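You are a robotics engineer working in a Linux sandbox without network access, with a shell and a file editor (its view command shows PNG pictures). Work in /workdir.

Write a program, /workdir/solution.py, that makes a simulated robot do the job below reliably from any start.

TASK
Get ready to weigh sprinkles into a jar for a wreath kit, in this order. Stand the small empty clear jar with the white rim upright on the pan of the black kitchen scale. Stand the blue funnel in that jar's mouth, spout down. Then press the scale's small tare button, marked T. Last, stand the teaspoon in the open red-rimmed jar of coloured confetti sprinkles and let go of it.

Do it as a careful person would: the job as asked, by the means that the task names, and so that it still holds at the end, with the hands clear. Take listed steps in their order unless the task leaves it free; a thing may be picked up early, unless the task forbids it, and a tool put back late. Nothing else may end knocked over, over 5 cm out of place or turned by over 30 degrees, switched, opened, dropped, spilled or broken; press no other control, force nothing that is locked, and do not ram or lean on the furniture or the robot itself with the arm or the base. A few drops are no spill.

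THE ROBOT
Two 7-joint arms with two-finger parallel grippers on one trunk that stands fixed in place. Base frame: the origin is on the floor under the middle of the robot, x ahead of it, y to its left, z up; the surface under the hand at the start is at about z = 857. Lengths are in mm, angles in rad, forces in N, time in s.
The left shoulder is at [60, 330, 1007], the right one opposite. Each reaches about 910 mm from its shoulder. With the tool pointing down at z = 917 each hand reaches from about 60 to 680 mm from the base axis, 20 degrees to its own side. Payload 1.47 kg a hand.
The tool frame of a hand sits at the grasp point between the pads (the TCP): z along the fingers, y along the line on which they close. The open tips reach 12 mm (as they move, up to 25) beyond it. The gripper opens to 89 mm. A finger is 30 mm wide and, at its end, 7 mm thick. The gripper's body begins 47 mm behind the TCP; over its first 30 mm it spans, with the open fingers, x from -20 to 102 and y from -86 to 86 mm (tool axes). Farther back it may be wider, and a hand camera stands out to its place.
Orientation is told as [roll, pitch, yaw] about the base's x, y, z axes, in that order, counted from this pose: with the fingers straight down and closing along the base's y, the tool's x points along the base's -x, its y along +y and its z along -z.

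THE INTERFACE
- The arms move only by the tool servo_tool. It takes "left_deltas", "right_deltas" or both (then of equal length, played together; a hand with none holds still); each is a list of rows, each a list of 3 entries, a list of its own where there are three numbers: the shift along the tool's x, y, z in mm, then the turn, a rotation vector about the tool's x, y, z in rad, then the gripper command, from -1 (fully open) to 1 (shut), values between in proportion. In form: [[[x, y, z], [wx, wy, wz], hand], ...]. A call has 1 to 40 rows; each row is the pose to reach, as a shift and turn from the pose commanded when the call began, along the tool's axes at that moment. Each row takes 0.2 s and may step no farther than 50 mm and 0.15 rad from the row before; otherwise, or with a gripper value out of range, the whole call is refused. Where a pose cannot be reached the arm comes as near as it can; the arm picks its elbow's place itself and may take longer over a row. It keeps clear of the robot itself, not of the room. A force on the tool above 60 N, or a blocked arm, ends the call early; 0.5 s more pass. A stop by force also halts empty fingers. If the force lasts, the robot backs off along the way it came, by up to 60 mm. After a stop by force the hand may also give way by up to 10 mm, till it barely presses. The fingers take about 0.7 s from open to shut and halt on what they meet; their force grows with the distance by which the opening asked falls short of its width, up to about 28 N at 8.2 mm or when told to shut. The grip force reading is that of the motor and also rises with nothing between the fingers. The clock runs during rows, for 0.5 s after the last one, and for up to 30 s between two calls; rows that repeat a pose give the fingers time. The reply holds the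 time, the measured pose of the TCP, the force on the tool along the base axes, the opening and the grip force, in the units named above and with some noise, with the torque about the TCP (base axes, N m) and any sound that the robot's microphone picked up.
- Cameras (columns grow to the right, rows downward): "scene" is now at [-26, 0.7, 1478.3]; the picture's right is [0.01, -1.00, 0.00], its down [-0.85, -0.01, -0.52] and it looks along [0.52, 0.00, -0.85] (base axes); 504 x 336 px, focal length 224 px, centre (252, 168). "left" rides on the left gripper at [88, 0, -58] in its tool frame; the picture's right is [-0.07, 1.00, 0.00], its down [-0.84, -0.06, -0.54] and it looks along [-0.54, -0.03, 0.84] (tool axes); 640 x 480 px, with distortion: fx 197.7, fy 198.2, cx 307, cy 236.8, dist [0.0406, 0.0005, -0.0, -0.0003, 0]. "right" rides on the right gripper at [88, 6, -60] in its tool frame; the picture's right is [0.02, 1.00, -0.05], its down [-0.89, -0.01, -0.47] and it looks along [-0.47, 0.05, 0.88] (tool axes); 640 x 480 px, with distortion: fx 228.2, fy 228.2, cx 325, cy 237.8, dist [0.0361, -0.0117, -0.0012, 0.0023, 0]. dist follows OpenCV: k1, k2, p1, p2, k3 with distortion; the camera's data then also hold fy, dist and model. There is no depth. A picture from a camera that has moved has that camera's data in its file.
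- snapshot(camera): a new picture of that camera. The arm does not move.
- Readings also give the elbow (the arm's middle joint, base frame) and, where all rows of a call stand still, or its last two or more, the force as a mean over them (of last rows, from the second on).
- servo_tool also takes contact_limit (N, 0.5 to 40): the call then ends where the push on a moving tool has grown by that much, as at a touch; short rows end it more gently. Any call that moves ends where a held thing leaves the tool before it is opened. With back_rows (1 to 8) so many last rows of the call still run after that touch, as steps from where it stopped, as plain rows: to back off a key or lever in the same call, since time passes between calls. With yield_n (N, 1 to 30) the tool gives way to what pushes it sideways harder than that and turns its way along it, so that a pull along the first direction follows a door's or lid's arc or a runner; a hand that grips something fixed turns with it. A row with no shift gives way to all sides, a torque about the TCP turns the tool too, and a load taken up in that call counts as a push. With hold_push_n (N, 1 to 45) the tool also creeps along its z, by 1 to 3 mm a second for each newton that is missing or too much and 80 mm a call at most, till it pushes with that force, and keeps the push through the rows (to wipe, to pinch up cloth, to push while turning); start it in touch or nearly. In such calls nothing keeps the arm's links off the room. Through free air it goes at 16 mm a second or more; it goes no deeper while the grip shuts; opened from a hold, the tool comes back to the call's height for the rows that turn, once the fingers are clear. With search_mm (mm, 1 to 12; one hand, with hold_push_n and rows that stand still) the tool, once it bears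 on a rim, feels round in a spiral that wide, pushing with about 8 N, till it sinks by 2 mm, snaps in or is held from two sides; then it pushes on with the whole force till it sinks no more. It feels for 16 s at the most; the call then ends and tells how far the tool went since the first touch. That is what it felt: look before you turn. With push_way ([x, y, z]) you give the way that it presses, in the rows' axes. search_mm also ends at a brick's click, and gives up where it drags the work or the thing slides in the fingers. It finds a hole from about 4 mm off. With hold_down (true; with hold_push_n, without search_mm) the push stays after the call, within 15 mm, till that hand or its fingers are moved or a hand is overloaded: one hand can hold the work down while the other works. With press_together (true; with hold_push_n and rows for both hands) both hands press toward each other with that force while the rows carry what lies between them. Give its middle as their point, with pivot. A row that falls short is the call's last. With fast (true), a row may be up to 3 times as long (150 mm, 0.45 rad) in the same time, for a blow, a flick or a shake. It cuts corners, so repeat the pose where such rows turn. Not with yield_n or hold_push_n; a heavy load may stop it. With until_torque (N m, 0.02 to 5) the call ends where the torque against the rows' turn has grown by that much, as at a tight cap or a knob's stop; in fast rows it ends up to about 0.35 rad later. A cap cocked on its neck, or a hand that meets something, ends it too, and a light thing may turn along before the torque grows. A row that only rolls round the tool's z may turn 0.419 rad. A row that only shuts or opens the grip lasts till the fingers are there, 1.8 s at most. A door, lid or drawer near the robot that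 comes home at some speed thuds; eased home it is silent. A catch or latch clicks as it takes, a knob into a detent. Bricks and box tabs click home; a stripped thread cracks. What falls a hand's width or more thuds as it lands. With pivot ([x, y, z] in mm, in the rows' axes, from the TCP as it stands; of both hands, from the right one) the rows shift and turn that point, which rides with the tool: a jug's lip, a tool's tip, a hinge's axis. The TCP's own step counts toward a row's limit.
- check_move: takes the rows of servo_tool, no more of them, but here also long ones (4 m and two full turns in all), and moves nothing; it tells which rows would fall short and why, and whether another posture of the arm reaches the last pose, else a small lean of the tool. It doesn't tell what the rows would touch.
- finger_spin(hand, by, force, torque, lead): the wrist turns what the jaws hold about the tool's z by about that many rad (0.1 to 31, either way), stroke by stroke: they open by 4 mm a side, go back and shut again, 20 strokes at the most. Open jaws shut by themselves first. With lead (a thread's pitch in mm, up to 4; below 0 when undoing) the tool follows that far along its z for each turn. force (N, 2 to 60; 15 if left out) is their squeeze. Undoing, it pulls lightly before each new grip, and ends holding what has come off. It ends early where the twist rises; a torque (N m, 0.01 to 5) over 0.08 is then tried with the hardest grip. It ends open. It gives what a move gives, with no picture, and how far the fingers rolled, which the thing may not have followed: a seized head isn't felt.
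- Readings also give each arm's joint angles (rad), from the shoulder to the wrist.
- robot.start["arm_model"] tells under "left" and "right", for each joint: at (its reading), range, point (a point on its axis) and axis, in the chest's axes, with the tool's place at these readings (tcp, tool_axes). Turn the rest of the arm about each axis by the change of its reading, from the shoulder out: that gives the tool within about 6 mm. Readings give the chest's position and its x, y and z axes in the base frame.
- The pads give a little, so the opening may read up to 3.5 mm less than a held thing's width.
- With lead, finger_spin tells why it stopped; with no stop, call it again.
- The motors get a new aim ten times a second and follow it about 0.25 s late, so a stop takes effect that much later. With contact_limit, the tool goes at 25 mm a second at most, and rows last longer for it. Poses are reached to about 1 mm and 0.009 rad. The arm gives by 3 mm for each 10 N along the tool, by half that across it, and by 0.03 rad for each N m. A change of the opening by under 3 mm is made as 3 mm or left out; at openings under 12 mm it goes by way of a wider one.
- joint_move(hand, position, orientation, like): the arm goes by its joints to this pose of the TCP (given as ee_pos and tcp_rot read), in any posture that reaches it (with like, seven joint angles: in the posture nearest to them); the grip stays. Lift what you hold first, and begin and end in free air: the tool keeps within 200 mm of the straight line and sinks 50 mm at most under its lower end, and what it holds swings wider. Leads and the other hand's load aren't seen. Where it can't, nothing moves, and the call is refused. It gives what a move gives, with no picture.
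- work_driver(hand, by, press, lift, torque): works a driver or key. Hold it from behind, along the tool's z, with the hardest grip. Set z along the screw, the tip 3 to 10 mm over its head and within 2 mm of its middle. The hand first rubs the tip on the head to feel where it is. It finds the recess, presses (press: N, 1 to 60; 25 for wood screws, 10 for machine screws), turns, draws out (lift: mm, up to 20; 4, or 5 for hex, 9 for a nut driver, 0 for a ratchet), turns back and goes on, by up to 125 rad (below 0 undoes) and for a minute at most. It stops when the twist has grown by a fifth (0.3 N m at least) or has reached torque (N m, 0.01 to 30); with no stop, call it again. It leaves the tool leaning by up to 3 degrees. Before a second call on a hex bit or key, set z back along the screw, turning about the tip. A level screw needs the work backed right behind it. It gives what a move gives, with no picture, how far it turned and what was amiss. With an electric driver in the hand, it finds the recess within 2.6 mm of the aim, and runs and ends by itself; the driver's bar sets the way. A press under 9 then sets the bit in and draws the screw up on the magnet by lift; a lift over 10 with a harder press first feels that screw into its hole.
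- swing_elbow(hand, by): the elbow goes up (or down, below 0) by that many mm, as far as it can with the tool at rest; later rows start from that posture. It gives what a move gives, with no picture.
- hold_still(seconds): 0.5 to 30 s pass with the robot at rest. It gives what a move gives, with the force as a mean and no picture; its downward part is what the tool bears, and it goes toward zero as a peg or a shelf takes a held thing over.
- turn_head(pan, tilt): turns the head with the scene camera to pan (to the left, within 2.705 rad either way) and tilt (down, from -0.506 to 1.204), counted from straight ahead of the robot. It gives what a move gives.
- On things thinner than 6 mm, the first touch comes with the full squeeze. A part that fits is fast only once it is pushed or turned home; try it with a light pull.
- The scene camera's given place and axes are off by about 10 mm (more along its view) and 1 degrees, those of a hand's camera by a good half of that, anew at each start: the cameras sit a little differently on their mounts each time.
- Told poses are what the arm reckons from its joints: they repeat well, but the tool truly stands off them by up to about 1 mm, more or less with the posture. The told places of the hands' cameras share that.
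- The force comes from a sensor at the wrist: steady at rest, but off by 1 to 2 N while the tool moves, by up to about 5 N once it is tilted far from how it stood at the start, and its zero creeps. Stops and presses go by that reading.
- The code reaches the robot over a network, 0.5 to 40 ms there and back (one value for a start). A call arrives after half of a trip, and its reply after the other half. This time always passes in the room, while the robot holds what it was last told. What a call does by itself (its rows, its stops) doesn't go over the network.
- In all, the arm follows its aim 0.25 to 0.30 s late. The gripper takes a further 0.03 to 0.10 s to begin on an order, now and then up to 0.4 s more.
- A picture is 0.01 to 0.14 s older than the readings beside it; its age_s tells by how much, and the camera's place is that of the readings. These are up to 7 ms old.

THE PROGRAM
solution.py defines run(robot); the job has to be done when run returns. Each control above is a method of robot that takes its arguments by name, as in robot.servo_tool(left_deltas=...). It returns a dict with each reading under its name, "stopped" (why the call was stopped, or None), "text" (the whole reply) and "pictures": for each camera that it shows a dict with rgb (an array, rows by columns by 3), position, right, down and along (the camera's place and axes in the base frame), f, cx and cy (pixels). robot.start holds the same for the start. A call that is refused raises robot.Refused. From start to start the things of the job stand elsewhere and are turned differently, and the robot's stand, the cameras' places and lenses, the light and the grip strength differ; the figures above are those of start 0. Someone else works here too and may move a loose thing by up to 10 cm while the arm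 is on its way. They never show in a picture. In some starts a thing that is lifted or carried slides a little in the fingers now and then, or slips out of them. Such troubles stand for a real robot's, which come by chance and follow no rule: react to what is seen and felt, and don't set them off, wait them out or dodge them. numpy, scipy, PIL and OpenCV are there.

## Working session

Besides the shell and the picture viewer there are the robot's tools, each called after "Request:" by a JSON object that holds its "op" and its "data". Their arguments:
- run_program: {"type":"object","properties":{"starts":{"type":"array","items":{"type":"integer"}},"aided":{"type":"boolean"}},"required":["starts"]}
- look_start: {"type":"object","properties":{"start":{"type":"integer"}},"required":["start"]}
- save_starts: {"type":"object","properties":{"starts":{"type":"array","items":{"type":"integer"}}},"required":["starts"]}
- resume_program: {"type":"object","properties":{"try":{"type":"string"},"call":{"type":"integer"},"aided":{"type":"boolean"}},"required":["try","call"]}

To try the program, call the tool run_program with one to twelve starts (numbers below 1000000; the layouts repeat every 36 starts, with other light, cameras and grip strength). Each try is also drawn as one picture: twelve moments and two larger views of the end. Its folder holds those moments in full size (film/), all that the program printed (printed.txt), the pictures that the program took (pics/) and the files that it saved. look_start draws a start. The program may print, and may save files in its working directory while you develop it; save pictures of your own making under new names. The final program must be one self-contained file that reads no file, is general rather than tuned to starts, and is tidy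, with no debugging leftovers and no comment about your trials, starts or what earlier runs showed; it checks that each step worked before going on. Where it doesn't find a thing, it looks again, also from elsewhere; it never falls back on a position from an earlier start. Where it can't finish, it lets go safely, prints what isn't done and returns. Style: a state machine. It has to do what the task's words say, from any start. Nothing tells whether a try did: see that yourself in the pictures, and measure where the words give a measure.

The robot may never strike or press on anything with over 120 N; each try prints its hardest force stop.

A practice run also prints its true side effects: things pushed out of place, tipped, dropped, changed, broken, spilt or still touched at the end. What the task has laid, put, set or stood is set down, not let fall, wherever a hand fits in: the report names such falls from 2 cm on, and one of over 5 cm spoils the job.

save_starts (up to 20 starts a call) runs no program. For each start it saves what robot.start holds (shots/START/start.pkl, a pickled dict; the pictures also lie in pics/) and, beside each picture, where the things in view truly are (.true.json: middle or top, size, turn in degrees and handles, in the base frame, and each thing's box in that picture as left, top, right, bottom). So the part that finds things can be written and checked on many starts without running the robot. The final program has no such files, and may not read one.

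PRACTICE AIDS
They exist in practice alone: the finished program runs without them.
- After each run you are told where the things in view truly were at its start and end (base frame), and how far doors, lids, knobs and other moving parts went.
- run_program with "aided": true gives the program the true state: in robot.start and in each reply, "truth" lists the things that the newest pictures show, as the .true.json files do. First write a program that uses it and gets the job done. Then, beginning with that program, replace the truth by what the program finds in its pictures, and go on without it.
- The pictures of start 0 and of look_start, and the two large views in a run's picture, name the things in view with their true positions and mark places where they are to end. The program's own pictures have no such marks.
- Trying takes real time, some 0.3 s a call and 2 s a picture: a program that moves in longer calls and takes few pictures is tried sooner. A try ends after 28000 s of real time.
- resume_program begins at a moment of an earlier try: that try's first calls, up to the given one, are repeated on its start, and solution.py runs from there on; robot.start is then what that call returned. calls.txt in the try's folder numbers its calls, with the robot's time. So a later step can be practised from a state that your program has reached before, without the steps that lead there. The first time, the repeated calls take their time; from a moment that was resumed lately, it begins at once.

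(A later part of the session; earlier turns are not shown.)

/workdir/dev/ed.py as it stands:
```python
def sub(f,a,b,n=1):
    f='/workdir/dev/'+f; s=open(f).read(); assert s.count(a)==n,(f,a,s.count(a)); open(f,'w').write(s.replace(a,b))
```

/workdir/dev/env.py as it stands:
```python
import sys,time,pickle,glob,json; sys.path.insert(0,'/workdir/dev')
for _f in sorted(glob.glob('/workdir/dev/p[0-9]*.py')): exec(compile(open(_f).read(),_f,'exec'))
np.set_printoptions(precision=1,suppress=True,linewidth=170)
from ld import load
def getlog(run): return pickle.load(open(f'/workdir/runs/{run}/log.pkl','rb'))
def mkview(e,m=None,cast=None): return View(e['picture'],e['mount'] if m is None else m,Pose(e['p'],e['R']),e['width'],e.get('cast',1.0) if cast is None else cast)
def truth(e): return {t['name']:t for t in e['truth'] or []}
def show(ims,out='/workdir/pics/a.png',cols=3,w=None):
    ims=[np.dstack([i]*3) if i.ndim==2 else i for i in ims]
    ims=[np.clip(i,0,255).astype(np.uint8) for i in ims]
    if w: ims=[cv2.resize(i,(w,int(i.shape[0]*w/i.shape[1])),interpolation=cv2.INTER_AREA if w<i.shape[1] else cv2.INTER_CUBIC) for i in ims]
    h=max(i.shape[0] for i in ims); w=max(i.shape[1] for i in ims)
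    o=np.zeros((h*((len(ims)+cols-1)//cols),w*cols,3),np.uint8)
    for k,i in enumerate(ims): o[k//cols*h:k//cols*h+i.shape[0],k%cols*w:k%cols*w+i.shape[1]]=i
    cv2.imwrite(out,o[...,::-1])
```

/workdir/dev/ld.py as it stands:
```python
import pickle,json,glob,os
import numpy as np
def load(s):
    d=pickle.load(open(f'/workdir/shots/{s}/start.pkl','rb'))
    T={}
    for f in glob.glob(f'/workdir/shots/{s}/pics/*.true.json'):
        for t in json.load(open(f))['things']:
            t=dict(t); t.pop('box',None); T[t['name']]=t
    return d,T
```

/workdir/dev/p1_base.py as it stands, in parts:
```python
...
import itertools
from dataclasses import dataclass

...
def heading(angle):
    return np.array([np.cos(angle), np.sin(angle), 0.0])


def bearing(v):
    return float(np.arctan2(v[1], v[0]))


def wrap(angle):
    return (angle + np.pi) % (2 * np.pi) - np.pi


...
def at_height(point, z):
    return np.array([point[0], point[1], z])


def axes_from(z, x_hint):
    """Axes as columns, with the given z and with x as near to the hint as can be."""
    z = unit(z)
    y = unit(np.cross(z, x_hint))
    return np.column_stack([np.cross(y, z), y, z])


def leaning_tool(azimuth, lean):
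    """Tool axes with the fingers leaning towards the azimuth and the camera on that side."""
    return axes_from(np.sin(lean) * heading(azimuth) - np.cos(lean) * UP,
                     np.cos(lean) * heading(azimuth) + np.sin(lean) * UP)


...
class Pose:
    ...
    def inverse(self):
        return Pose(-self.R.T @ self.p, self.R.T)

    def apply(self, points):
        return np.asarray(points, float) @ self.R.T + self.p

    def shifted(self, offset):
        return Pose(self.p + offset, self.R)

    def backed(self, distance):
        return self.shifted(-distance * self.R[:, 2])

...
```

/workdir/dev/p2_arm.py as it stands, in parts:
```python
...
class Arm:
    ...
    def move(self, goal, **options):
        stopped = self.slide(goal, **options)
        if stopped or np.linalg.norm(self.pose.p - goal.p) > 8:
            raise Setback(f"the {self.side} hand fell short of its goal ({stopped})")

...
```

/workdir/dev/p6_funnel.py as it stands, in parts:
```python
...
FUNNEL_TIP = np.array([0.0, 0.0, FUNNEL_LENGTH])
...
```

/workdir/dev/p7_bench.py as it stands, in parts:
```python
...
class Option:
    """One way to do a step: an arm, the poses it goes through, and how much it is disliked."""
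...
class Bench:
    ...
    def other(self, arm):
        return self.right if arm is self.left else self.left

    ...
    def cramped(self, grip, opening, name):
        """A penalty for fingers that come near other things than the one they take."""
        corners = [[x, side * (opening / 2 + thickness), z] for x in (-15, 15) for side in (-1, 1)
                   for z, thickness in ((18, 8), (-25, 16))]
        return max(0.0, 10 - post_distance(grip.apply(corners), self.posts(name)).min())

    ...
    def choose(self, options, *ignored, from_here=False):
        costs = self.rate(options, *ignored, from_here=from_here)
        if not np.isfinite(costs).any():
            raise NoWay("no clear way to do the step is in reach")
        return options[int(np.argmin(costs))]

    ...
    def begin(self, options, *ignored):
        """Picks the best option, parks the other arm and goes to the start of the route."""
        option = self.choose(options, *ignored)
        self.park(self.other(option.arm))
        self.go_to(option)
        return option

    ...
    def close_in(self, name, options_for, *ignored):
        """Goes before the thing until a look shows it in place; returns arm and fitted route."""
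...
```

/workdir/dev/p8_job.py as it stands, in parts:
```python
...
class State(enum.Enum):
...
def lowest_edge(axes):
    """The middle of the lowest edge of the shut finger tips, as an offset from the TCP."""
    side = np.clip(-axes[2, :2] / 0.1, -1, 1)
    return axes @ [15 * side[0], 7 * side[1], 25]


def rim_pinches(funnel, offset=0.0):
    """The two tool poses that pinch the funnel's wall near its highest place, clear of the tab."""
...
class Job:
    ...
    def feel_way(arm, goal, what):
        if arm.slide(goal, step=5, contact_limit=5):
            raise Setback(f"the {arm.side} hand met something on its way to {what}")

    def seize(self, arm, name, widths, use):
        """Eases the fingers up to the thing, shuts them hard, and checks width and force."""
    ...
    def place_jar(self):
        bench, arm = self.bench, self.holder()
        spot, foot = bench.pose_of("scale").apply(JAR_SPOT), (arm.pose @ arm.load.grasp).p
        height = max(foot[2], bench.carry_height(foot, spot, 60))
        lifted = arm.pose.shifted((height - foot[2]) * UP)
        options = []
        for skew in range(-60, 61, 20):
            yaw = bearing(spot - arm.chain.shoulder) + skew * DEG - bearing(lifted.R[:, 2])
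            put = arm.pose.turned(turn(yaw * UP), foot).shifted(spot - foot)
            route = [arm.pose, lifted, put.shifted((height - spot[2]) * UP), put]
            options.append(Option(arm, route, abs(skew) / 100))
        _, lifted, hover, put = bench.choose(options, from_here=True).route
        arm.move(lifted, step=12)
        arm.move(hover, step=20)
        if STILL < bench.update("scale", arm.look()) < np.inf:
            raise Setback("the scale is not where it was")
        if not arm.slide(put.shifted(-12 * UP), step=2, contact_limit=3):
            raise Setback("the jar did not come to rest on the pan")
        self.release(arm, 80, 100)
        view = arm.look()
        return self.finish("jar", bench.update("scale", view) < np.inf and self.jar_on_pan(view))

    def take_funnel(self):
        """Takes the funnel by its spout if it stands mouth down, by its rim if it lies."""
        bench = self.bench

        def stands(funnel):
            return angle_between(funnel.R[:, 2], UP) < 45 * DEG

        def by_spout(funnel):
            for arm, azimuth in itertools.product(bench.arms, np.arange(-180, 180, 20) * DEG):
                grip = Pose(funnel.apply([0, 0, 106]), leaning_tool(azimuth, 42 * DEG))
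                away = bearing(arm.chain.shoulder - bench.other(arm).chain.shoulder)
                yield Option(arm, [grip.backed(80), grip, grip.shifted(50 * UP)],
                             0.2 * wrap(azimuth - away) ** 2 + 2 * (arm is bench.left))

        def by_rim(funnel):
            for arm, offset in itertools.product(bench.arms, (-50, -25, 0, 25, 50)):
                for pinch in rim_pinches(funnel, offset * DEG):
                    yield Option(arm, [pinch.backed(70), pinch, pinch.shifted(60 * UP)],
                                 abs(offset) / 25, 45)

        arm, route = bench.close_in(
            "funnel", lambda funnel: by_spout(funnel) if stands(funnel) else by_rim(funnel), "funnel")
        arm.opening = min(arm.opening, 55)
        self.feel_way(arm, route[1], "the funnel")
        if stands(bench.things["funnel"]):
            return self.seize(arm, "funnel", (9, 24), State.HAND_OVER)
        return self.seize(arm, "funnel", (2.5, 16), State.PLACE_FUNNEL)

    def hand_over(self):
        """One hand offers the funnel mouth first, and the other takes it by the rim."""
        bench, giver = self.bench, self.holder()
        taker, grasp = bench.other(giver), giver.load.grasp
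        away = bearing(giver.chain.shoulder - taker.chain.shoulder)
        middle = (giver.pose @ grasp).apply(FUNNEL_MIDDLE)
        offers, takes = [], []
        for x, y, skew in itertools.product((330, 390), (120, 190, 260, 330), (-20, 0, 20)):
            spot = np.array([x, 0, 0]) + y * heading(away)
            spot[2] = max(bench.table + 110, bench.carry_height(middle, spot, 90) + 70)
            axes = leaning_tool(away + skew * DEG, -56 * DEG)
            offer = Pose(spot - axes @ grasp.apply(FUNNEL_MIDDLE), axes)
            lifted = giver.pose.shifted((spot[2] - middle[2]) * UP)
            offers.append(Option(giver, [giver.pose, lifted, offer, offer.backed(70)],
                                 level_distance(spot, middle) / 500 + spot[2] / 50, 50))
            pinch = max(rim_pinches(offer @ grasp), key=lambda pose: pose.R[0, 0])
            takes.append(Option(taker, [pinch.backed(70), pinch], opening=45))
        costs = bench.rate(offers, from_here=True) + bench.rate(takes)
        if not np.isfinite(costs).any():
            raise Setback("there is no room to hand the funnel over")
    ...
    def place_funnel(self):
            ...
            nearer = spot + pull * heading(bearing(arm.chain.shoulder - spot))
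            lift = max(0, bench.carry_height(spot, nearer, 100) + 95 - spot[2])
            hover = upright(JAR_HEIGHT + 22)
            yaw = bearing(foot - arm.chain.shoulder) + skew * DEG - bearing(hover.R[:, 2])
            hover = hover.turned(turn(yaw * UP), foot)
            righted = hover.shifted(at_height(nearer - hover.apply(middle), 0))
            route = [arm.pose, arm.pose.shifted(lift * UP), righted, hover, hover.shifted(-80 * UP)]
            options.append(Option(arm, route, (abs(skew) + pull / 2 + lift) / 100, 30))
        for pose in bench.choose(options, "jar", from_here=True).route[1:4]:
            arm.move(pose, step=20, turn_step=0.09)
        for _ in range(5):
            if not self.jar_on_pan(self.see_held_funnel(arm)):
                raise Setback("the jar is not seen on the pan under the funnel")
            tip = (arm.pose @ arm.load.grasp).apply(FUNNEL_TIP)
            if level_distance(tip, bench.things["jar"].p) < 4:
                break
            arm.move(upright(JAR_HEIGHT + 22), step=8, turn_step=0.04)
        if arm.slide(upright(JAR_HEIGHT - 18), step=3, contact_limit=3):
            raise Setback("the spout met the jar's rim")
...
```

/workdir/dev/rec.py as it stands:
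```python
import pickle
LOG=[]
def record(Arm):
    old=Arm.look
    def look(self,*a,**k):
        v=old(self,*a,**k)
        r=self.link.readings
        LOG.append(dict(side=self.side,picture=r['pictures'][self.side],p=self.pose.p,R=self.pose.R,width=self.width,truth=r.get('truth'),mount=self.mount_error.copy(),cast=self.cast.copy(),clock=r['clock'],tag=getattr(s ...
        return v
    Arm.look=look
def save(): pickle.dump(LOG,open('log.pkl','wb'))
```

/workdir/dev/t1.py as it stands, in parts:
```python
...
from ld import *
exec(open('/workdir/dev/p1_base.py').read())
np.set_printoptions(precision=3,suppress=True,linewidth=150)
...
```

```bash
cd /workdir; cat dev/p7_bench.py; cat dev/fake.py
```

```text
# ---------------------------------------------------------------- moving and looking about

@dataclass
class Option:
    """One way to do a step: an arm, the poses it goes through, and how much it is disliked."""
    arm: Arm
    route: list
    penalty: float = 0.0
    opening: float = FULL_OPENING
    posture: np.ndarray = None


def viewpoint(target, azimuth, lean, distance):
    """The tool pose from which the hand camera faces the target."""
    axes = leaning_tool(azimuth, lean)
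    sight = np.array([88.0, 0.0, -58.0]) + distance * np.array([-0.5, 0.0, 0.866])
    return Pose(target - axes @ sight, axes)


def displacement(name, before, after):
    """How far a thing has moved, leaving out turns that don't show."""
    marks = {"jar": [[0, 0, 0], JAR_HEIGHT * UP], "sprinkles": [[0, 0, 0]],
             "funnel": [[0, 0, 0], FUNNEL_TIP]}.get(name, [[-60, 0, 0], [60, 0, 0]])
    return float(np.linalg.norm(after.apply(marks) - before.apply(marks), axis=1).max())


class Bench:
    """Both arms and what is known of the table and the things on it."""

    # Patterns to search and to refine with, height of the thing's origin, least score.
    LOOKS = {"jar": (WHITE_RIM, WHITE_RIM, MAT_THICKNESS, 0.5),
             "sprinkles": (RED_RIM, RED_RIM, 0.0, 0.5),
             "scale": (SCALE_TOP, SCALE_DISPLAY, MAT_THICKNESS + SCALE_HEIGHT, 0.55),
             "spoon": (SPOON, SPOON, 0.0, 0.6)}
    BEYOND_DOUBT = 1.15  # a score so many times the least one ends a search
    # Upright cylinders that cover each thing: a point of it, the radius, the rise over the point.
    BULK = {"jar": [([0, 0, 30], 28, 30)],
            "sprinkles": [([0, 0, 30], 28, 30)],
            "spoon": [([-55, 0, 0], 15, 4), ([0, 0, 0], 15, 12), ([48, 0, 0], 22, 14)],
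            "scale": [([x, y, 0], 48, 2) for x in (-44, 44) for y in (-70, -24, 24, 70)],
            "funnel": [(point, 20, 5) for point in [*circle(45, 0, 12), [62, 0, 0]]]
            + [([0, 0, z], radius, 8) for z, radius in ((0, 40), (30, 40), (65, 25), (120, 10))]}
    SEARCH_SPOTS = ((340, 60), (340, 340), (600, 280), (620, 0), (600, -260), (330, -330))

    def __init__(self, robot):
        self.link = Link(robot)
        self.left, self.right = self.arms = [Arm(self.link, side) for side in ("left", "right")]
        self.table = 857.0
        self.edge = None
        self.things = {}
        self.last_places = {}
        self.variety = 0.0
        self.dice = np.random.default_rng(0)
        self.parking = {}
        for arm in self.arms:
            spot = np.array([350, np.sign(arm.chain.shoulder[1]) * 510, self.table + 300])
            pose = Pose(spot, leaning_tool(0, 5 * DEG))
            posture = arm.chain.solve([pose], arm.chain.seeds(pose)[1:2])[0][0]
            self.parking[arm] = Option(arm, [pose], posture=posture)

    def other(self, arm):
        return self.right if arm is self.left else self.left

    def on_table(self, points):
        inward, aside, _ = np.moveaxis(self.edge.inverse().apply(points), -1, 0)
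        return (inward > 0) & (inward < 680) & (np.abs(aside) < 660)

    def on_pan(self, point, margin=0.0):
        offset = self.things["scale"].inverse().apply(point) - PAN
        return bool((np.abs(offset[:2]) < PAN_HALF - margin).all() and offset[2] > -9)

    def off_scale(self, points):
        """How far points lie outside the scale's outline, seen from above."""
        if "scale" not in self.things:
            return np.inf
        return (np.abs(self.things["scale"].inverse().apply(points)[..., :2]) - SCALE_HALF).max(-1)

    # ---- planning

    def posts(self, *ignored):
        held = [arm.load.name for arm in self.arms if arm.load]
        return [(pose.apply(point), radius, pose.apply(point)[2] + rise)
                for name, pose in self.things.items() if name not in (*ignored, *held)
                for point, radius, rise in self.BULK[name]]

    def room(self, arm, *ignored):
        parked = self.parking[self.other(arm)]
        centres, radii = parked.arm.chain.spheres(parked.posture[None])
        shoulders = [(each.chain.shoulder, 70, each.chain.shoulder[2] + 70) for each in self.arms]
        return Room(self.table, self.posts(*ignored) + shoulders, centres[0], radii)

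    def cramped(self, grip, opening, name):
        """A penalty for fingers that come near other things than the one they take."""
        corners = [[x, side * (opening / 2 + thickness), z] for x in (-15, 15) for side in (-1, 1)
                   for z, thickness in ((18, 8), (-25, 16))]
        return max(0.0, 10 - post_distance(grip.apply(corners), self.posts(name)).min())

    def carry_height(self, start, end, radius):
        """The level that clears all things beside the straight way from start to end."""
        line = np.linspace(start, end, 25)
        tops = [top for centre, size, top in self.posts()
                if np.linalg.norm((line - centre)[:, :2], axis=1).min() < size + radius]
        return max([self.table, *tops]) + 25

    def rate(self, options, *ignored, from_here=False):
        """The cost of each option; each is also given the posture to begin it in."""
        costs = np.full(len(options), np.inf)
        for arm in self.arms:
            own = [k for k, option in enumerate(options) if option.arm is arm]
            if own:
                costs[own], postures = rate_routes(
                    arm.chain, [options[k].route for k in own], options[0].opening,
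                    self.room(arm, *ignored), arm.posture, from_here)
                for k, posture in zip(own, postures):
                    options[k].posture = posture
        return costs + [option.penalty + self.variety * self.dice.random() for option in options]

    def choose(self, options, *ignored, from_here=False):
        costs = self.rate(options, *ignored, from_here=from_here)
        if not np.isfinite(costs).any():
            raise NoWay("no clear way to do the step is in reach")
        return options[int(np.argmin(costs))]

    # ---- moving

    def overhead(self, arm, pose, posture):
        """A pose and posture over the given ones, high enough to swing about in."""
        height = max(pose.p[2], self.table + (290 if arm.load else 235))
        inward = heading(bearing(arm.chain.shoulder - pose.p))
        poses = [Pose(at_height(pose.p, height) + pull * inward, pose.R)
                 for pull in (0, 30, 60, 100, 150)]
        postures, exact = arm.chain.solve(poses, [posture] * len(poses))
        crowding = np.maximum(0, 20 - self.room(arm).clearance(*arm.chain.spheres(postures))) / 4
        best = np.argmin(arm.chain.strain(postures) + crowding + 1e3 * ~exact + range(len(poses)))
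        return poses[best], postures[best]

    def swing_over(self, arm, pose, posture, splits=2):
        """Goes by the joints; in two halves where the robot finds no way in one."""
        try:
            arm.swing_to(pose, posture)
        except NoWay:
            if not splits:
                raise
            halfway = (arm.posture + posture) / 2
            (place,), (axes,), _, _ = arm.chain.forward(halfway[None])
            self.swing_over(arm, *self.overhead(arm, Pose(place, axes), halfway), splits - 1)
            self.swing_over(arm, pose, posture, splits - 1)

    def go_to(self, option):
        """Brings the option's arm to the start of its route, straight if that is close by."""
        arm, goal = option.arm, option.route[0]
        postures = np.linspace(arm.posture, option.posture, 8)
        room = self.room(arm)
        if (np.abs(option.posture - arm.posture).max() > 0.5
                or room.clearance(*arm.chain.spheres(postures, option.opening)).min() < 0
                or room.clearance(np.linspace(arm.pose.p, goal.p, 10), 30.0) < 0):
            pose, _ = self.overhead(arm, arm.pose, arm.posture)
            if pose.p[2] > arm.pose.p[2] + 5:
                arm.move(pose)
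            self.swing_over(arm, *self.overhead(arm, goal, option.posture))
        if not arm.load and arm.opening != option.opening:
            arm.grip(option.opening)
        if (np.linalg.norm(arm.pose.p - goal.p) > 2
                or np.abs(option.posture - arm.posture).max() > 0.02):
            arm.move(goal)

    def park(self, arm):
        if np.linalg.norm(arm.pose.p - self.parking[arm].route[0].p) > 20:
            self.go_to(self.parking[arm])

    def withdraw(self, arm):
        """Frees an empty hand from whatever it has met, and parks it."""
        if arm.width > arm.opening + 2.5:
            arm.grip(min(arm.width + 20, FULL_OPENING), rows=5)
        if arm.pose.p[2] < self.table + 200:
            arm.slide(arm.pose.backed(50), step=8)
        self.park(arm)

    def begin(self, options, *ignored):
        """Picks the best option, parks the other arm and goes to the start of the route."""
        option = self.choose(options, *ignored)
        self.park(self.other(option.arm))
        self.go_to(option)
        return option

    # ---- looking

    def look_down(self, target, distance, sideways=0.0):
        """A picture of the target from above, taken by a free hand."""
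        options = [Option(arm, [viewpoint(target, bearing(target - arm.chain.shoulder) + sideways
                                          + skew * DEG, lean * DEG, distance)],
                          abs(lean - (10 if sideways else 25)) / 40 + abs(skew) / 100
                          + level_distance(arm.pose.p, target) / 1000)
                   for arm in self.arms if not arm.load
                   for lean in (-10, 10, 25, 45) for skew in (-40, 0, 40)]
        return self.begin(options).arm.look()

    def look_round(self, target, distance):
        """Pictures of the target from three sides, each taken only when it is asked for."""
        return (self.look_down(target, distance, sideways * DEG) for sideways in (0, 60, -60))

    def sight(self, name, view, near=None):
        """How surely the view shows the thing (1 and more is sure), and its pose."""
        centre, reach = (view.camera.p, 300.0) if near is None else (near, 130.0)
        if name == "funnel":
            agreement, pose = find_funnel(view, self.table, self.on_table)
            return agreement / 0.7, pose
        if name == "spoon":
            view = view.table_only(self.edge)
        rough, fine, height, least = self.LOOKS[name]
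        score, pose = rough.search(
            view, at_height(centre, self.table + height), reach,
            lambda spots: self.on_table(spots) & (name == "scale" or self.off_scale(spots) > 24))
        if name == "jar" and "scale" in self.things:
            raised_score, raised = rough.search(view, self.things["scale"].p, 140.0,
                                                lambda points: self.off_scale(points) < 0)
            if raised_score > score - 0.15:
                score, pose = raised_score, raised
        fine_score, pose = fine.refine(view, pose)
        return min(score, fine_score) / least, pose

    def update(self, name, view):
        """Finds the thing near where it was; returns how far it is from there, or infinity."""
        before = self.things[name]
        if name == "scale":
            score, pose = SCALE_DISPLAY.refine(view, before)
            if score > 0.55 and level_distance(pose.apply(DISPLAY), before.apply(DISPLAY)) < 5:
                return 0.0
        sureness, pose = self.sight(name, view, before.p)
        if sureness < 1:
            return np.inf
        self.things[name] = pose
        return displacement(name, before, pose)

    def lose(self, name):
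        if name in self.things:
            self.last_places[name] = self.things.pop(name).p

    def pose_of(self, name):
        """The thing's pose; if it is lost, it is looked for where it was, then all over."""
        if name in self.things:
            return self.things[name]
        spots = [at_height(spot, self.table) for spot in self.SEARCH_SPOTS]
        if name in self.last_places:
            near = at_height(self.last_places[name], self.table)
            spots = sorted([near, *spots], key=lambda spot: level_distance(spot, near))
        sweeps = [[(spots[0], 290, sideways * DEG) for sideways in (0, 60)]
                  + [(spot, 340, 0.0) for spot in spots[1:]],
                  [(spot, 300, -60 * DEG) for spot in spots]]
        for sweep in sweeps:
            best = (0.0, None)
            for look in sweep:
                best = max(best, self.sight(name, self.look_down(*look)), key=lambda seen: seen[0])
                if best[0] > self.BEYOND_DOUBT:
                    break
            if best[0] >= 1:
                self.things[name] = best[1]
                return best[1]
        raise Setback(f"the {name} is nowhere to be seen")

    def close_in(self, name, options_for, *ignored):
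        """Goes before the thing until a look shows it in place; returns arm and fitted route."""
        seen_from_elsewhere = False
        for _ in range(5):
            before = self.pose_of(name)
            try:
                option = self.begin(list(options_for(before)), *ignored)
            except NoWay:
                self.lose(name)
                raise
            moved = self.update(name, option.arm.look())
            if moved < STILL or (moved == np.inf and seen_from_elsewhere):
                after = self.things[name]
                rotation = after.R @ before.R.T if name == "spoon" else np.eye(3)
                return option.arm, [pose.turned(rotation, before.p).shifted(after.p - before.p)
                                    for pose in option.route]
            if moved == np.inf:
                self.lose(name)
                seen_from_elsewhere = displacement(name, before, self.pose_of(name)) < STILL
        raise Setback(f"the {name} does not stay where it is seen")
# kinematic stand-in for the robot with perfect perception: checks the planners over many layouts
import os
os.environ['OMP_NUM_THREADS']=os.environ['OPENBLAS_NUM_THREADS']='1'
exec(open('/workdir/dev/env.py').read())
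import multiprocessing, io, contextlib
cv2.setNumThreads(1)
START=load(0)[0]
class Fake:
    class Refused(Exception): pass
    def __init__(s):
        s.start=dict(START); s.r=dict(START)
        chest=Pose(np.array(START["chest position"]), np.array(START["chest axes"]).T)
        s.ch={h:Chain(START['arm_model'][h],chest) for h in('left','right')}
    def put(s,h,q):
        p,R,_,_=s.ch[h].forward(q[None]); s.r[h+'_ee_pos']=p[0]; s.r[h+'_joint angles']=q
        s.r[h+'_tcp_rot']=Rotation.from_matrix(R[0]@TOOL_DOWN).as_euler('xyz'); s.r['stopped']=None; s.r['text']='click'
    def hold_still(s,**k): return s.r
    def joint_move(s,hand,position,orientation,like):
        q,ok=s.ch[hand].solve([Pose(np.array(position),Rotation.from_euler('xyz',orientation).as_matrix()@TOOL_DOWN)],[like])
        if not ok[0]: raise s.Refused('unreachable')
        s.put(hand,q[0]); return s.r
W={}
def slide(self,goal,step=30,turn_step=.1,contact_limit=None):
    f=self.link.robot; a=self.pose; q=self.posture[None]
    touch=contact_limit and step<=2
    if touch: goal=goal.shifted(8*UP)
    for t in np.linspace(0,1,7)[1:]:
        q,ok=self.chain.solve([between(a,goal,t)],q,8)
        b=W['job'].bench; o=b.other(self); c,r=o.chain.spheres(o.posture[None],o.width)
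        held=[x.load.name for x in b.arms if x.load]
        g=Room(b.table,b.posts(),c[0],r).clearance(*self.chain.spheres(q,self.width))[0]
        if g<W['gap'][0]: W['gap']=(round(g),W['state'])
    f.put(self.side,q[0]); self.link.readings.update(f.r)
    return 'touch' if touch else None
Arm.slide=slide
def grip(self,opening,rows=1):
    self.opening=opening; w=opening
    if opening==0: w={'take_jar':50,'take_funnel':12,'hand_over':7,'take_spoon':8}.get(W['state'],0)
    self.link.readings[self.side+'_finger_force']=25
    self.link.robot.r[self.side+'_grip_width']=self.link.readings[self.side+'_grip_width']=w
Arm.grip=grip
Arm.look=lambda s:None
Arm.command=lambda s,c,**a:s.link.call(c,**a)['stopped']
Bench.update=lambda s,n,v:0.0
Job.jar_on_pan=Job.funnel_in_jar=lambda s,v:True
Job.spoon_in_sprinkles=lambda s,v:'spoon' in s.done
Job.see_held_funnel=Job.see_held_spoon=Job.see_held_jar=lambda s,a:None
Outline.around=classmethod(lambda c,v,p:None)
def fit_funnel(o,g,*a): return 1.0,g
def with_tab(o,p): return p
def display_reads_zero(v,s): return True
def survey(self):
    self.bench.things=dict(W['things']); self.surveyed=True
    for a in self.bench.arms: self.bench.park(a)
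    return self.next_step()
Job.survey=survey
_sw=Arm.swing_to
def sw(s,*a):
    if s.load: W["cost"]["swing"]=9
    return _sw(s,*a)
Arm.swing_to=sw
_rate=Bench.rate
def rate(self,o,*a,**k):
    c=_rate(self,o,*a,**k); W['cost'][W['state']]=round(float(c.min()),1); return c
Bench.rate=rate
def layout(seed,lying=False):
    g=np.random.default_rng(seed); T=857.; U=g.uniform
    def P(x,y,z,yaw=None): return Pose(np.array([x,y,T+z]),turn((U(0,6.283) if yaw is None else yaw)*UP))
    while 1:
        t=dict(scale=P(U(515,655),U(-235,-50),20),jar=P(U(470,740),U(-40,380),2),funnel=P(U(215,420),U(-490,-90),0),spoon=P(U(225,410),U(-130,260),0),sprinkles=P(U(220,470),U(0,480),0))
        if lying:
            ax=np.cos(22*DEG)*heading(U(0,6.283))-np.sin(22*DEG)*UP
            t['funnel']=Pose(at_height(t['funnel'].p,T+55),axes_from(ax,-UP)@turn(U(0.7,5.5)*UP))
        R=dict(scale=115,jar=35,funnel=70,spoon=60,sprinkles=35)
        if all(level_distance(t[a].p,t[b].p)>R[a]+R[b] for a,b in itertools.combinations(R,2)): return t
def trial(seed):
    W.update(things=layout(seed,'lying' in sys.argv),gap=(99,''),cost={},state='survey'); job=W['job']=Job(Fake()); state=State.SURVEY; t0=time.time()
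    try:
        while state is not State.END:
            W['state']=state.name.lower(); state=getattr(job,W['state'])()
        res='ok'
    except Setback as e: res=f"FAIL {W['state']} {e}"
    if res!='ok' or W['gap'][0]<3 or max(W['cost'].values())>8 or 'all' in sys.argv:
        print(seed,res,W['gap'],{k:v for k,v in W['cost'].items() if v>5},' '.join(f"{k[:3]}{p.p[:2].astype(int)}{bearing(p.R[:,2 if k=='funnel' and 'lying' in sys.argv else 0])/DEG:.0f}" for k,p in W['things'].items()),'%.0fs'%(time.time()-t0),flush=True)
    return res=='ok'
if __name__=='__main__':
    with multiprocessing.Pool(os.cpu_count()) as pool: r=pool.map(trial,eval(sys.argv[1]),1)
    print(sum(r),'of',len(r))
```

View /workdir/runs/024_start49/film.png

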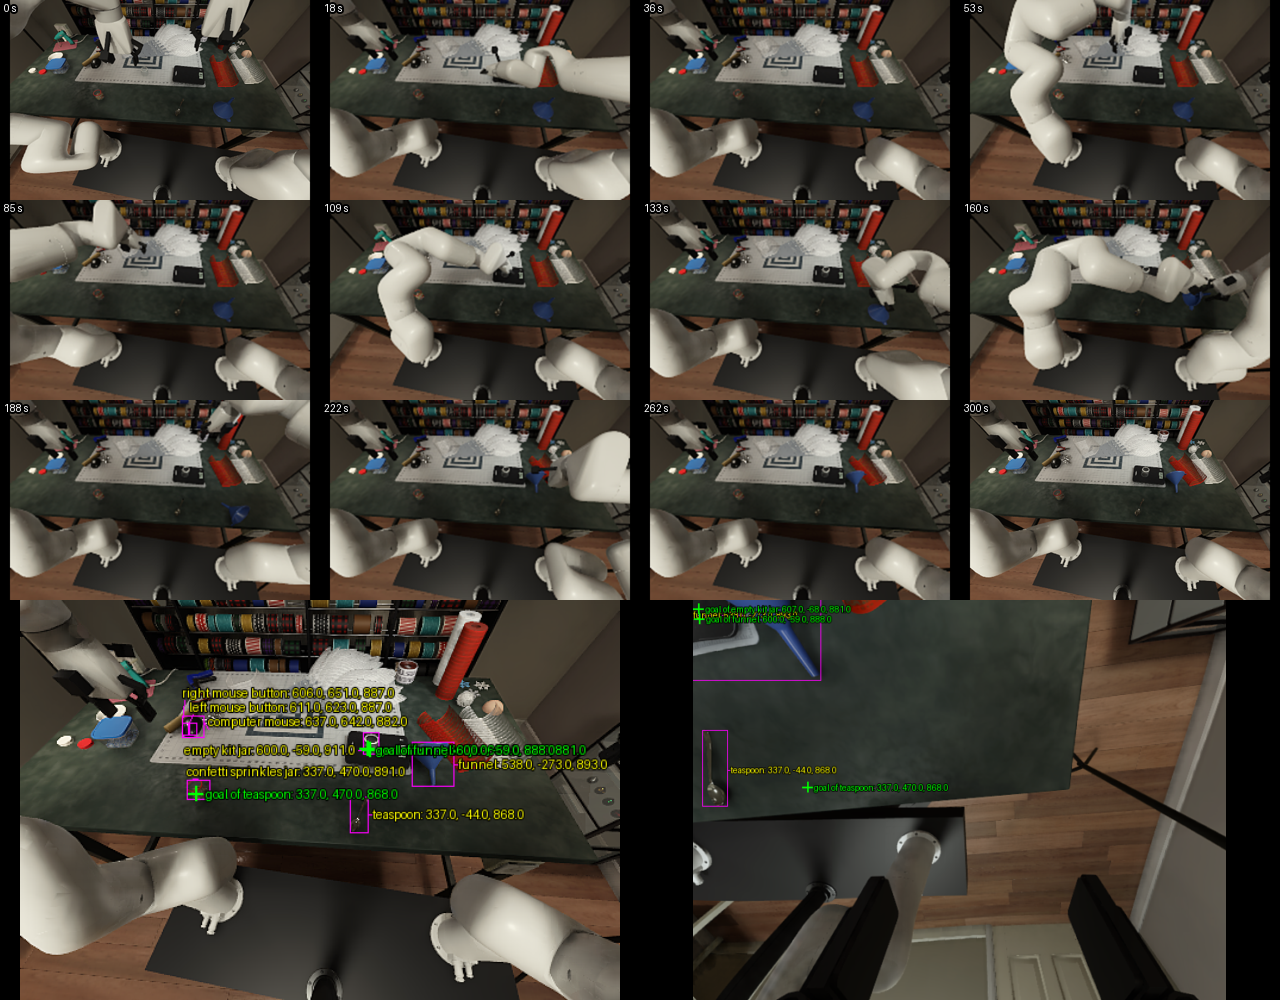

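```bash
cd /workdir; ls runs/024_start49; cat dev/wrap.py; cat dev/tags.py; cat dev/env.py
```

```text
calls.txt
film
film.png
log.pkl
log.txt
pics
printed.txt
solution.py
# development only: logs states, stops, looks and (if aided) the truth beside the beliefs
import rec, inspect, traceback
np.set_printoptions(precision=1,suppress=True,linewidth=250)
LOGF=open('log.txt','w')
def log(*a): print(*a,file=LOGF,flush=True)
NAMES={'jar':'empty kit jar','funnel':'funnel','spoon':'teaspoon','sprinkles':'confetti sprinkles jar','scale':'kitchen scale'}
CTR={'jar':[0,0,30],'sprinkles':[0,0,30],'funnel':[10,0,62.5],'spoon':[0,0,7.2],'scale':[0,0,-9]}
G={}
def now_truth(): return {t['name']:t for t in G['link'].readings.get('truth') or []}
def cmp(name,pose):
    t=now_truth().get(NAMES[name])
    return f"{name}@{pose.apply(CTR[name])}"+('' if not t else f" err{pose.apply(CTR[name])-t['centre']} tilt{t['tilt']}")
rec.record(Arm); _look=Arm.look
def look(self):
    self.link.tag=G['state']; v=_look(self); s=''
    rec.LOG[-1].update(things={k:(p.p,p.R) for k,p in G['job'].bench.things.items()},table=G['job'].bench.table,load=self.load and (self.load.name,self.load.grasp.p,self.load.grasp.R))
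    if self.load:
        t=now_truth().get(NAMES[self.load.name]); s=cmp(self.load.name,self.pose@self.load.grasp)+(f" inhand{self.pose.inverse().apply(t['centre'])}" if t else '')
    if G['state']!='survey': log(f"   look#{len(rec.LOG)-1} {self.side[0]} {self.pose.p} w{self.width} f{self.reading('finger_force')} Fz{self.reading('force')[2]}",s)
    return v
Arm.look=look
_call=Link.call
def call(self,control,**a):
    G['link']=self; r=_call(self,control,**a); G['n']=G.get('n',0)+1
    extra=[l for l in r['text'].split('\n') if 'sound' in l or 'heard' in l or 'microph' in l]
    if r['stopped'] or extra:
        side='left' if 'left_deltas' in a or a.get('hand')=='left' else 'right'
        log(f"   stop call{G['n']} t{r['clock']} {r[side+'_ee_pos']}",(r['stopped'] or '')[:75],*extra)
    return r
Link.call=call
_upd=Bench.update
def upd(self,name,*a,**k):
    m=_upd(self,name,*a,**k); log(f"     update moved {m:.1f} score {G.get('score',0):.2f}",cmp(name,self.things[name])); return m
Bench.update=upd
_sight=Bench.sight
def sight(self,*a,**k):
    r=_sight(self,*a,**k); G['score']=r[0]; return r
Bench.sight=sight
_jp=Job.jar_on_pan
def jp(self,v):
    r=_jp(self,v); log(f"     jar_on_pan {r} sure {G['score']:.2f}",cmp('jar',self.bench.things['jar']) if 'jar' in self.bench.things else ''); return r
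Job.jar_on_pan=jp
_hs=handle_score
def handle_score(*a):
    r=_hs(*a); log(f"     handle {r:.2f}"); return r
_rg=rim_gap
def rim_gap(*a):
    r=_rg(*a); log(f"     gap {r:.2f}"); return r
_dz=display_reads_zero
def display_reads_zero(*a):
    r=_dz(*a); log(f"     zero {r}"); return r
_sw=Arm.swing_to
def sw(self,*a):
    try: return _sw(self,*a)
    except NoWay as e: log('   REFUSED',self.side,self.posture,a[1],e); raise
Arm.swing_to=sw
_ff=fit_funnel
def fit_funnel(*a,**k):
    r=_ff(*a,**k)
    if inspect.stack()[1].function!='find_funnel': log(f"     fit {r[0]:.2f} tilt{angle_between(r[1].R[:,2],UP)/DEG:.1f} tip{r[1].apply(FUNNEL_TIP)}",cmp('funnel',r[1]))
    return r
_ch=Bench.choose
def choose(self,options,*a,**k):
    o=_ch(self,options,*a,**k)
    if len(options)>1: log(f"   plan {o.arm.side[0]} az{bearing(o.route[-1].R[:,2])/DEG:.0f} lean{angle_between(o.route[-1].R[:,2],-UP)/DEG:.0f} cam{bearing(o.route[-1].R[:,0])/DEG:.0f} pen{o.penalty:.1f} q{o.posture}")
    return o
Bench.choose=choose
def _state(name):
    old=getattr(Job,name)
    def f(self):
        G['state']=name; G['job']=self; G['link']=self.bench.link; log(f"{name.upper()} t{self.bench.link.readings['clock']} call{G.get('n',0)}")
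        try: r=old(self)
        except Setback as e: log('  SETBACK',e); raise
        if name=='survey': log('   table',round(self.bench.table,1),*[f"{k}{p.apply(CTR[k])}" for k,p in self.bench.things.items()])
        return r
    setattr(Job,name,f)
for _s in State:
    if hasattr(Job,_s.name.lower()): _state(_s.name.lower())
_run=run
def run(robot):
    try: _run(robot)
    finally:
        rec.save(); T={}
        for e in rec.LOG: T.update({t['name']:t for t in e['truth'] or []})
        log('END',*[f"{k}{T[n]['centre']} tilt{T[n]['tilt']}" for k,n in NAMES.items() if n in T])
exec(open('/workdir/dev/env.py').read())
log=getlog(sys.argv[1]); w=int(sys.argv[2]); ims=[]
for i,e in enumerate(log):
    if e['tag'] in sys.argv[3:] or str(i) in sys.argv[3:]:
        im=e['picture']['rgb'].copy(); cv2.putText(im,f"{i} {e['tag']}",(5,22),0,0.8,(255,255,0),2); ims.append(im)
show(ims,cols=1500//w,w=w)
import sys,time,pickle,glob,json; sys.path.insert(0,'/workdir/dev')
for _f in sorted(glob.glob('/workdir/dev/p[0-9]*.py')): exec(compile(open(_f).read(),_f,'exec'))
np.set_printoptions(precision=1,suppress=True,linewidth=170)
from ld import load
def getlog(run): return pickle.load(open(f'/workdir/runs/{run}/log.pkl','rb'))
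def mkview(e,m=None,cast=None): return View(e['picture'],e['mount'] if m is None else m,Pose(e['p'],e['R']),e['width'],e.get('cast',1.0) if cast is None else cast)
def truth(e): return {t['name']:t for t in e['truth'] or []}
def show(ims,out='/workdir/pics/a.png',cols=3,w=None):
    ims=[np.dstack([i]*3) if i.ndim==2 else i for i in ims]
    ims=[np.clip(i,0,255).astype(np.uint8) for i in ims]
    if w: ims=[cv2.resize(i,(w,int(i.shape[0]*w/i.shape[1])),interpolation=cv2.INTER_AREA if w<i.shape[1] else cv2.INTER_CUBIC) for i in ims]
    h=max(i.shape[0] for i in ims); w=max(i.shape[1] for i in ims)
    o=np.zeros((h*((len(ims)+cols-1)//cols),w*cols,3),np.uint8)
    for k,i in enumerate(ims): o[k//cols*h:k//cols*h+i.shape[0],k%cols*w:k%cols*w+i.shape[1]]=i
    cv2.imwrite(out,o[...,::-1])
```

```bash
cd /workdir/dev; cat > /tmp/e.py <<'EOF'
from ed import sub
s=open('p8_job.py').read()
a=s.index("    def take_funnel(self):"); b=s.index("    def hand_over(self):")
new='''    def take_funnel(self):
        """Takes the funnel by its spout, or by its rim if it lies with its mouth in reach."""
        bench = self.bench

        def standing(funnel):
            for arm, azimuth in itertools.product(bench.arms, np.arange(-180, 180, 20) * DEG):
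                grip = Pose(funnel.apply([0, 0, 106]), leaning_tool(azimuth, 42 * DEG))
                away = bearing(arm.chain.shoulder - bench.other(arm).chain.shoulder)
                yield Option(arm, [grip.backed(80), grip, grip.shifted(50 * UP)],
                             0.2 * wrap(azimuth - away) ** 2 + 2 * (arm is bench.left))

        def lying(funnel):
            for arm, offset in itertools.product(bench.arms, (-50, -25, 0, 25, 50)):
                for pinch in rim_pinches(funnel, offset * DEG):
                    yield Option(arm, [pinch.backed(70), pinch, pinch.shifted(60 * UP)],
                                 abs(offset) / 25, 45)
            for arm, lean in itertools.product(bench.arms, (50, 40)):
                axes = leaning_tool(bearing(-funnel.R[:, 2]), lean * DEG)
                grip = Pose(funnel.apply([0, 0, 96]), axes).backed(22)
                yield Option(arm, [grip.shifted(70 * UP), grip, grip.shifted(60 * UP)],
                             8 - lean / 10 + bench.cramped(grip, 45, "funnel"), 45)

        def options(funnel):
            return standing(funnel) if funnel.R[2, 2] > 0.7 else lying(funnel)

        arm, (_, grip, _) = bench.close_in("funnel", options, "funnel")
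        arm.opening = min(arm.opening, 55)
        self.feel_way(arm, grip, "the funnel")
        if bench.things["funnel"].inverse().apply(grip.p)[2] > FUNNEL_NECK:
            return self.seize(arm, "funnel", (9, 24), State.HAND_OVER)
        return self.seize(arm, "funnel", (2.5, 16), State.PLACE_FUNNEL)

'''
open('p8_job.py','w').write(s[:a]+new+s[b:])
sub('p8_job.py','''        offers, takes = [], []
''','''        bend = np.arctan2(-grasp.R[0, 2], -grasp.R[2, 2])  # from the fingers' way to the mouth's
        offers, takes = [], []
''')
sub('p8_job.py','''            axes = leaning_tool(away + skew * DEG, -56 * DEG)
''','''            axes = leaning_tool(away + (skew + 180 * (bend > 0)) * DEG,
                                np.copysign(98 * DEG, bend) - bend)
''')
EOF
PYTHONPATH=. python /tmp/e.py; cat p6_funnel.py; python - <<'EOF'
exec(open('/workdir/dev/env.py').read())
ax=np.cos(23*DEG)*heading(np.pi)-np.sin(23*DEG)*UP
f=Pose(np.array([500,0,57.5*np.cos(23*DEG)]),axes_from(ax,-UP))
print(f.apply(FUNNEL_TIP),f.apply([0,0,96]))
for lean in (50,40):
    axes=leaning_tool(0,lean*DEG); g=Pose(f.apply([0,0,96]),axes).backed(22)
    print(g.p,g.p+lowest_edge(axes), (f.inverse()@g).apply([[15,0,25],[-15,0,25],[15,0,-12],[0,0,0]]))
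EOF
```

```text
# ---------------------------------------------------------------- finding the funnel

FUNNEL_PARTS = [np.vstack([circle(FUNNEL_RADIUS, 0, 48), circle(FUNNEL_RADIUS, 4.5, 48),
                           circle(8.3, FUNNEL_NECK, 12)]),
                np.vstack([circle(8, FUNNEL_NECK, 12), circle(6, FUNNEL_LENGTH, 12)])]
FUNNEL_MIDDLE = np.array([0.0, 0.0, 45.0])
FUNNEL_TIP = np.array([0.0, 0.0, FUNNEL_LENGTH])


def blue_mask(view):
    colour = blur(view.rgb.astype(np.float32), 0.7) + 4
    blue = (colour[..., 2] > 1.5 * colour[..., 0]) & (colour[..., 2] > 1.3 * colour[..., 1])
    return cv2.morphologyEx(blue.astype(np.uint8), cv2.MORPH_CLOSE, disc(1))


def funnel_silhouette(view, pose):
    mask = np.zeros(view.rgb.shape[:2], np.uint8)
    for part in FUNNEL_PARTS:
        pixels = np.rint(view.project(pose.apply(part))).astype(np.int32)
        cv2.fillConvexPoly(mask, cv2.convexHull(pixels), 1)
    return mask


class Outline:
    """A blue patch of a view, with the rays along its free edge."""

    def __init__(self, view, patch):
        self.view = view
        self.free = view.unhidden() > 0
        contours, _ = cv2.findContours(patch.astype(np.uint8), cv2.RETR_EXTERNAL,
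                                       cv2.CHAIN_APPROX_NONE)
        self.patch = cv2.drawContours(np.zeros(patch.shape, np.uint8), contours, -1, 1, -1) > 0
        edge = np.concatenate([np.zeros((0, 1, 2), int), *contours])[:, 0]
        edge = edge[ndimage.binary_erosion(self.free)[edge[:, 1], edge[:, 0]]]
        self.rays = view.local_rays(edge[::len(edge) // 200 + 1]) if len(edge) > 40 else None

    @classmethod
    def around(cls, view, pose):
        """The blue that overlaps a funnel at that pose."""
        labels, _ = ndimage.label(blue_mask(view))
        overlaps = np.bincount(labels[funnel_silhouette(view, pose) > 0], minlength=1)
        return cls(view, np.isin(labels, np.flatnonzero(overlaps[1:] > 25) + 1))

    def gaps(self, pose):
        """How far, in mm, each ray passes outside a funnel at that pose."""
        gaps = []
        for part in FUNNEL_PARTS:
            local = (self.view.camera.inverse() @ pose).apply(part)
            flat = local[:, :2] / np.maximum(local[:, 2:], 1)
            hull = local[cv2.convexHull(flat.astype(np.float32), returnPoints=False)[:, 0]]
            normals = unit(np.cross(np.roll(hull, -1, 0), hull))
            gaps.append((self.rays @ normals.T).max(1) * np.linalg.norm(local.mean(0)))
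        return np.min(gaps, 0) + 0.3

    def overlap(self, pose):
        model = (funnel_silhouette(self.view, pose) > 0) & self.free
        patch = self.patch & self.free
        return (model & patch).sum() / max(1, (model | patch).sum())


def fit_funnel(outlines, guess, play=(8.0, 0.15)):
    """Agreement (up to 1) and pose of the funnel that fits the outlines best near a guess."""
    outlines = [outline for outline in outlines if outline.rays is not None]
    if not outlines:
        return 0.0, guess
    middle = guess.apply(FUNNEL_MIDDLE)
    spread = np.concatenate([np.broadcast_to(play[0], 3), [play[1]] * 2])

    def moved(change):
        change = change * spread
        return guess.turned(turn(guess.R[:, :2] @ change[3:]), middle).shifted(change[:3])

    def gaps(change):
        return np.concatenate([outline.gaps(moved(change)) for outline in outlines])

    def misfit(change, tolerance):
        gap = gaps(change) / tolerance
        return np.concatenate([tolerance * np.sign(gap) * np.sqrt(np.log1p(gap ** 2)), 2 * change])

    change = np.zeros(5)
    for tolerance in (8.0, 2.5, 1.0):
        change = optimize.least_squares(misfit, change, args=(tolerance,), max_nfev=25,
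                                        ftol=1e-4).x
    overlap = np.mean([outline.overlap(moved(change)) for outline in outlines])
    return float(overlap + np.mean(np.abs(gaps(change)) < 2.5)) / 2, moved(change)


def with_tab(outline, pose):
    """The pose turned about the funnel's axis so that its x points to the tab."""
    view = outline.view
    track = pose.apply(circle(FUNNEL_RADIUS + 12, 1, 72))[None]
    body = cv2.dilate(funnel_silhouette(view, pose), disc(2))
    shown = view.sample((outline.free & (body == 0)).astype(np.uint8), track)[0]
    blue = view.sample(blue_mask(view), track)[0]
    evidence = np.where(shown, 2.0 * blue - 1, 0) + 0.05 * circle(1, 0, 72)[:, 0]
    best = np.argmax(ndimage.gaussian_filter1d(evidence, 1.0, mode="wrap"))
    return Pose(pose.p, pose.R @ turn(best * 5 * DEG * UP))


def find_funnel(view, table, allowed):
    """Agreement and pose of a funnel that stands or lies on the table at an allowed place."""
    labels, count = ndimage.label(blue_mask(view))
    areas = np.bincount(labels.ravel())
    for label in sorted(range(1, count + 1), key=lambda k: -areas[k])[:4]:
        outline = Outline(view, labels == label)
        pixel = np.argwhere(outline.patch).mean(0)[::-1]
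        spot = at_height(view.on_level(pixel, table + 25)[0], table)
        if areas[label] < 400 or outline.rays is None or not allowed(spot):
            continue
        agreement, pose = fit_funnel([outline], Pose(spot, np.eye(3)), ((30, 30, 0.5), 0.002))
        if agreement < 0.85:
            spot = view.on_level(pixel, table + 45)[0]
            for azimuth in np.arange(0, 360, 45) * DEG:
                axis = np.cos(22 * DEG) * heading(azimuth) - np.sin(22 * DEG) * UP
                lying = Pose(at_height(spot - 28 * axis, table + 55), axes_from(axis, -UP))
                other = fit_funnel([outline], lying, ((30, 30, 5), 0.4))
                if other[0] > agreement + 0.02:
                    agreement, pose = other
        if agreement > 0.7:
            return agreement, with_tab(outline, pose)
    return 0.0, None
[384.9   0.    4.1] [411.6   0.   15.4]
[394.8   0.   29.6] [404.3   0.    2. ] [[ -4.1  -0.   81.3]
 [  9.5   0.  108. ]
 [-37.1   0.   98.1]
 [-19.6   0.  106. ]]
[397.5   0.   32.3] [402.1   0.    3.5] [[ -1.5  -0.   80.8]
 [  7.3   0.  109.5]
 [-36.9   0.   91.6]
 [-21.    0.  102.4]]
```

```bash
cd /workdir/dev; cat > /tmp/e.py <<'EOF'
from ed import sub
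sub('p8_job.py','''product(bench.arms, (50, 40)):''','''product(bench.arms, (42, 50)):''')
sub('p8_job.py','''Pose(funnel.apply([0, 0, 96]), axes).backed(22)''','''Pose(funnel.apply([0, 0, 90]), axes).backed(17)''')
sub('p8_job.py','''8 - lean / 10 + bench''','''lean / 15 + bench''')
sub('fake.py',"""            t['funnel']=Pose(at_height(t['funnel'].p,T+55),""","""            t['funnel']=Pose(np.array([U(230,600),U(-450,100),T+53]),""")
EOF
PYTHONPATH=. python /tmp/e.py; time python fake.py "range(0,70)" lying | cut -c1-230; grep -n "" ../runs/024_start49/calls.txt | sed -n '129,136p' | cut -c1-150
```

```text
12 FAIL take_spoon no clear way to do the step is in reach (7, 'take_jar') {'take_spoon': inf} sca[550 -59]68 jar[518 106]83 fun[403  60]163 spo[ 383 -128]-165 spr[246 123]150 4s
39 ok (5, 'take_jar') {'take_jar': 15.6} sca[531 -77]100 jar[538 134]-80 fun[436  83]10 spo[257  19]-142 spr[310 114]-68 5s
48 FAIL place_jar no clear way to do the step is in reach (10, 'take_jar') {'place_jar': inf} sca[ 557 -231]-86 jar[644 154]137 fun[565  33]-52 spo[271   6]-17 spr[238 222]102 1s
56 FAIL place_funnel no clear way to do the step is in reach (5, 'take_jar') {'place_funnel': inf} sca[ 616 -231]-7 jar[665 188]85 fun[ 359 -340]-6 spo[ 273 -118]-146 spr[439  30]-54 1s
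67 of 70
129:129 219.7 s servo_tool
130:130 221.2 s hold_still
131:131 222.2 s servo_tool
132:132 224.1 s joint_move
133:133 225.7 s servo_tool
134:134 227.1 s joint_move
135:135 228.1 s hold_still
136:136 228.1 s snapshot
real	2m44.181s
user	5m23.182s
sys	0m0.758s
```

```bash
cd /workdir/dev; cat > /tmp/e.py <<'EOF'
from ed import sub
sub('p1_base.py','from dataclasses import dataclass','from dataclasses import dataclass, replace')
sub('p7_bench.py','''    # ---- looking

''','''    def carry(self, options, *ignored):
        """Carries a load along a route, or else by the joints; returns the pose left to go to."""
        try:
            option = self.choose(options, *ignored, from_here=True)
        except NoWay:
            option = self.begin([replace(each, route=each.route[-2:]) for each in options], *ignored)
        else:
            for pose in option.route[1:-1]:
                option.arm.move(pose, step=20, turn_step=0.09)
        return option.route[-1]

    # ---- looking

''')
sub('p8_job.py','''        _, lifted, hover, put = bench.choose(options, from_here=True).route
        arm.move(lifted, step=12)
        arm.move(hover, step=20)
''','''        put = bench.carry(options)
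''')
sub('p8_job.py','''        for pose in bench.choose(options, "jar", from_here=True).route[1:4]:
            arm.move(pose, step=20, turn_step=0.09)
''','''        bench.carry(options, "jar")
''')
EOF
PYTHONPATH=. python /tmp/e.py; time python fake.py "[56,48]" lying all | cut -c1-230; cat ../solution.py
```

```text
48 FAIL place_jar no clear way to do the step is in reach (10, 'take_jar') {'place_jar': inf} sca[ 557 -231]-86 jar[644 154]137 fun[565  33]-52 spo[271   6]-17 spr[238 222]102 1s
56 ok (5, 'take_jar') {'swing': 9} sca[ 616 -231]-7 jar[665 188]85 fun[ 359 -340]-6 spo[ 273 -118]-146 spr[439  30]-54 5s
1 of 2
import sys,glob; sys.path.insert(0,'/workdir/dev')
for f in sorted(glob.glob('/workdir/dev/p[0-9]*.py'))+['/workdir/dev/wrap.py']: exec(compile(open(f).read(),f,'exec'))
real	0m5.783s
user	0m6.455s
sys	0m0.092s
```

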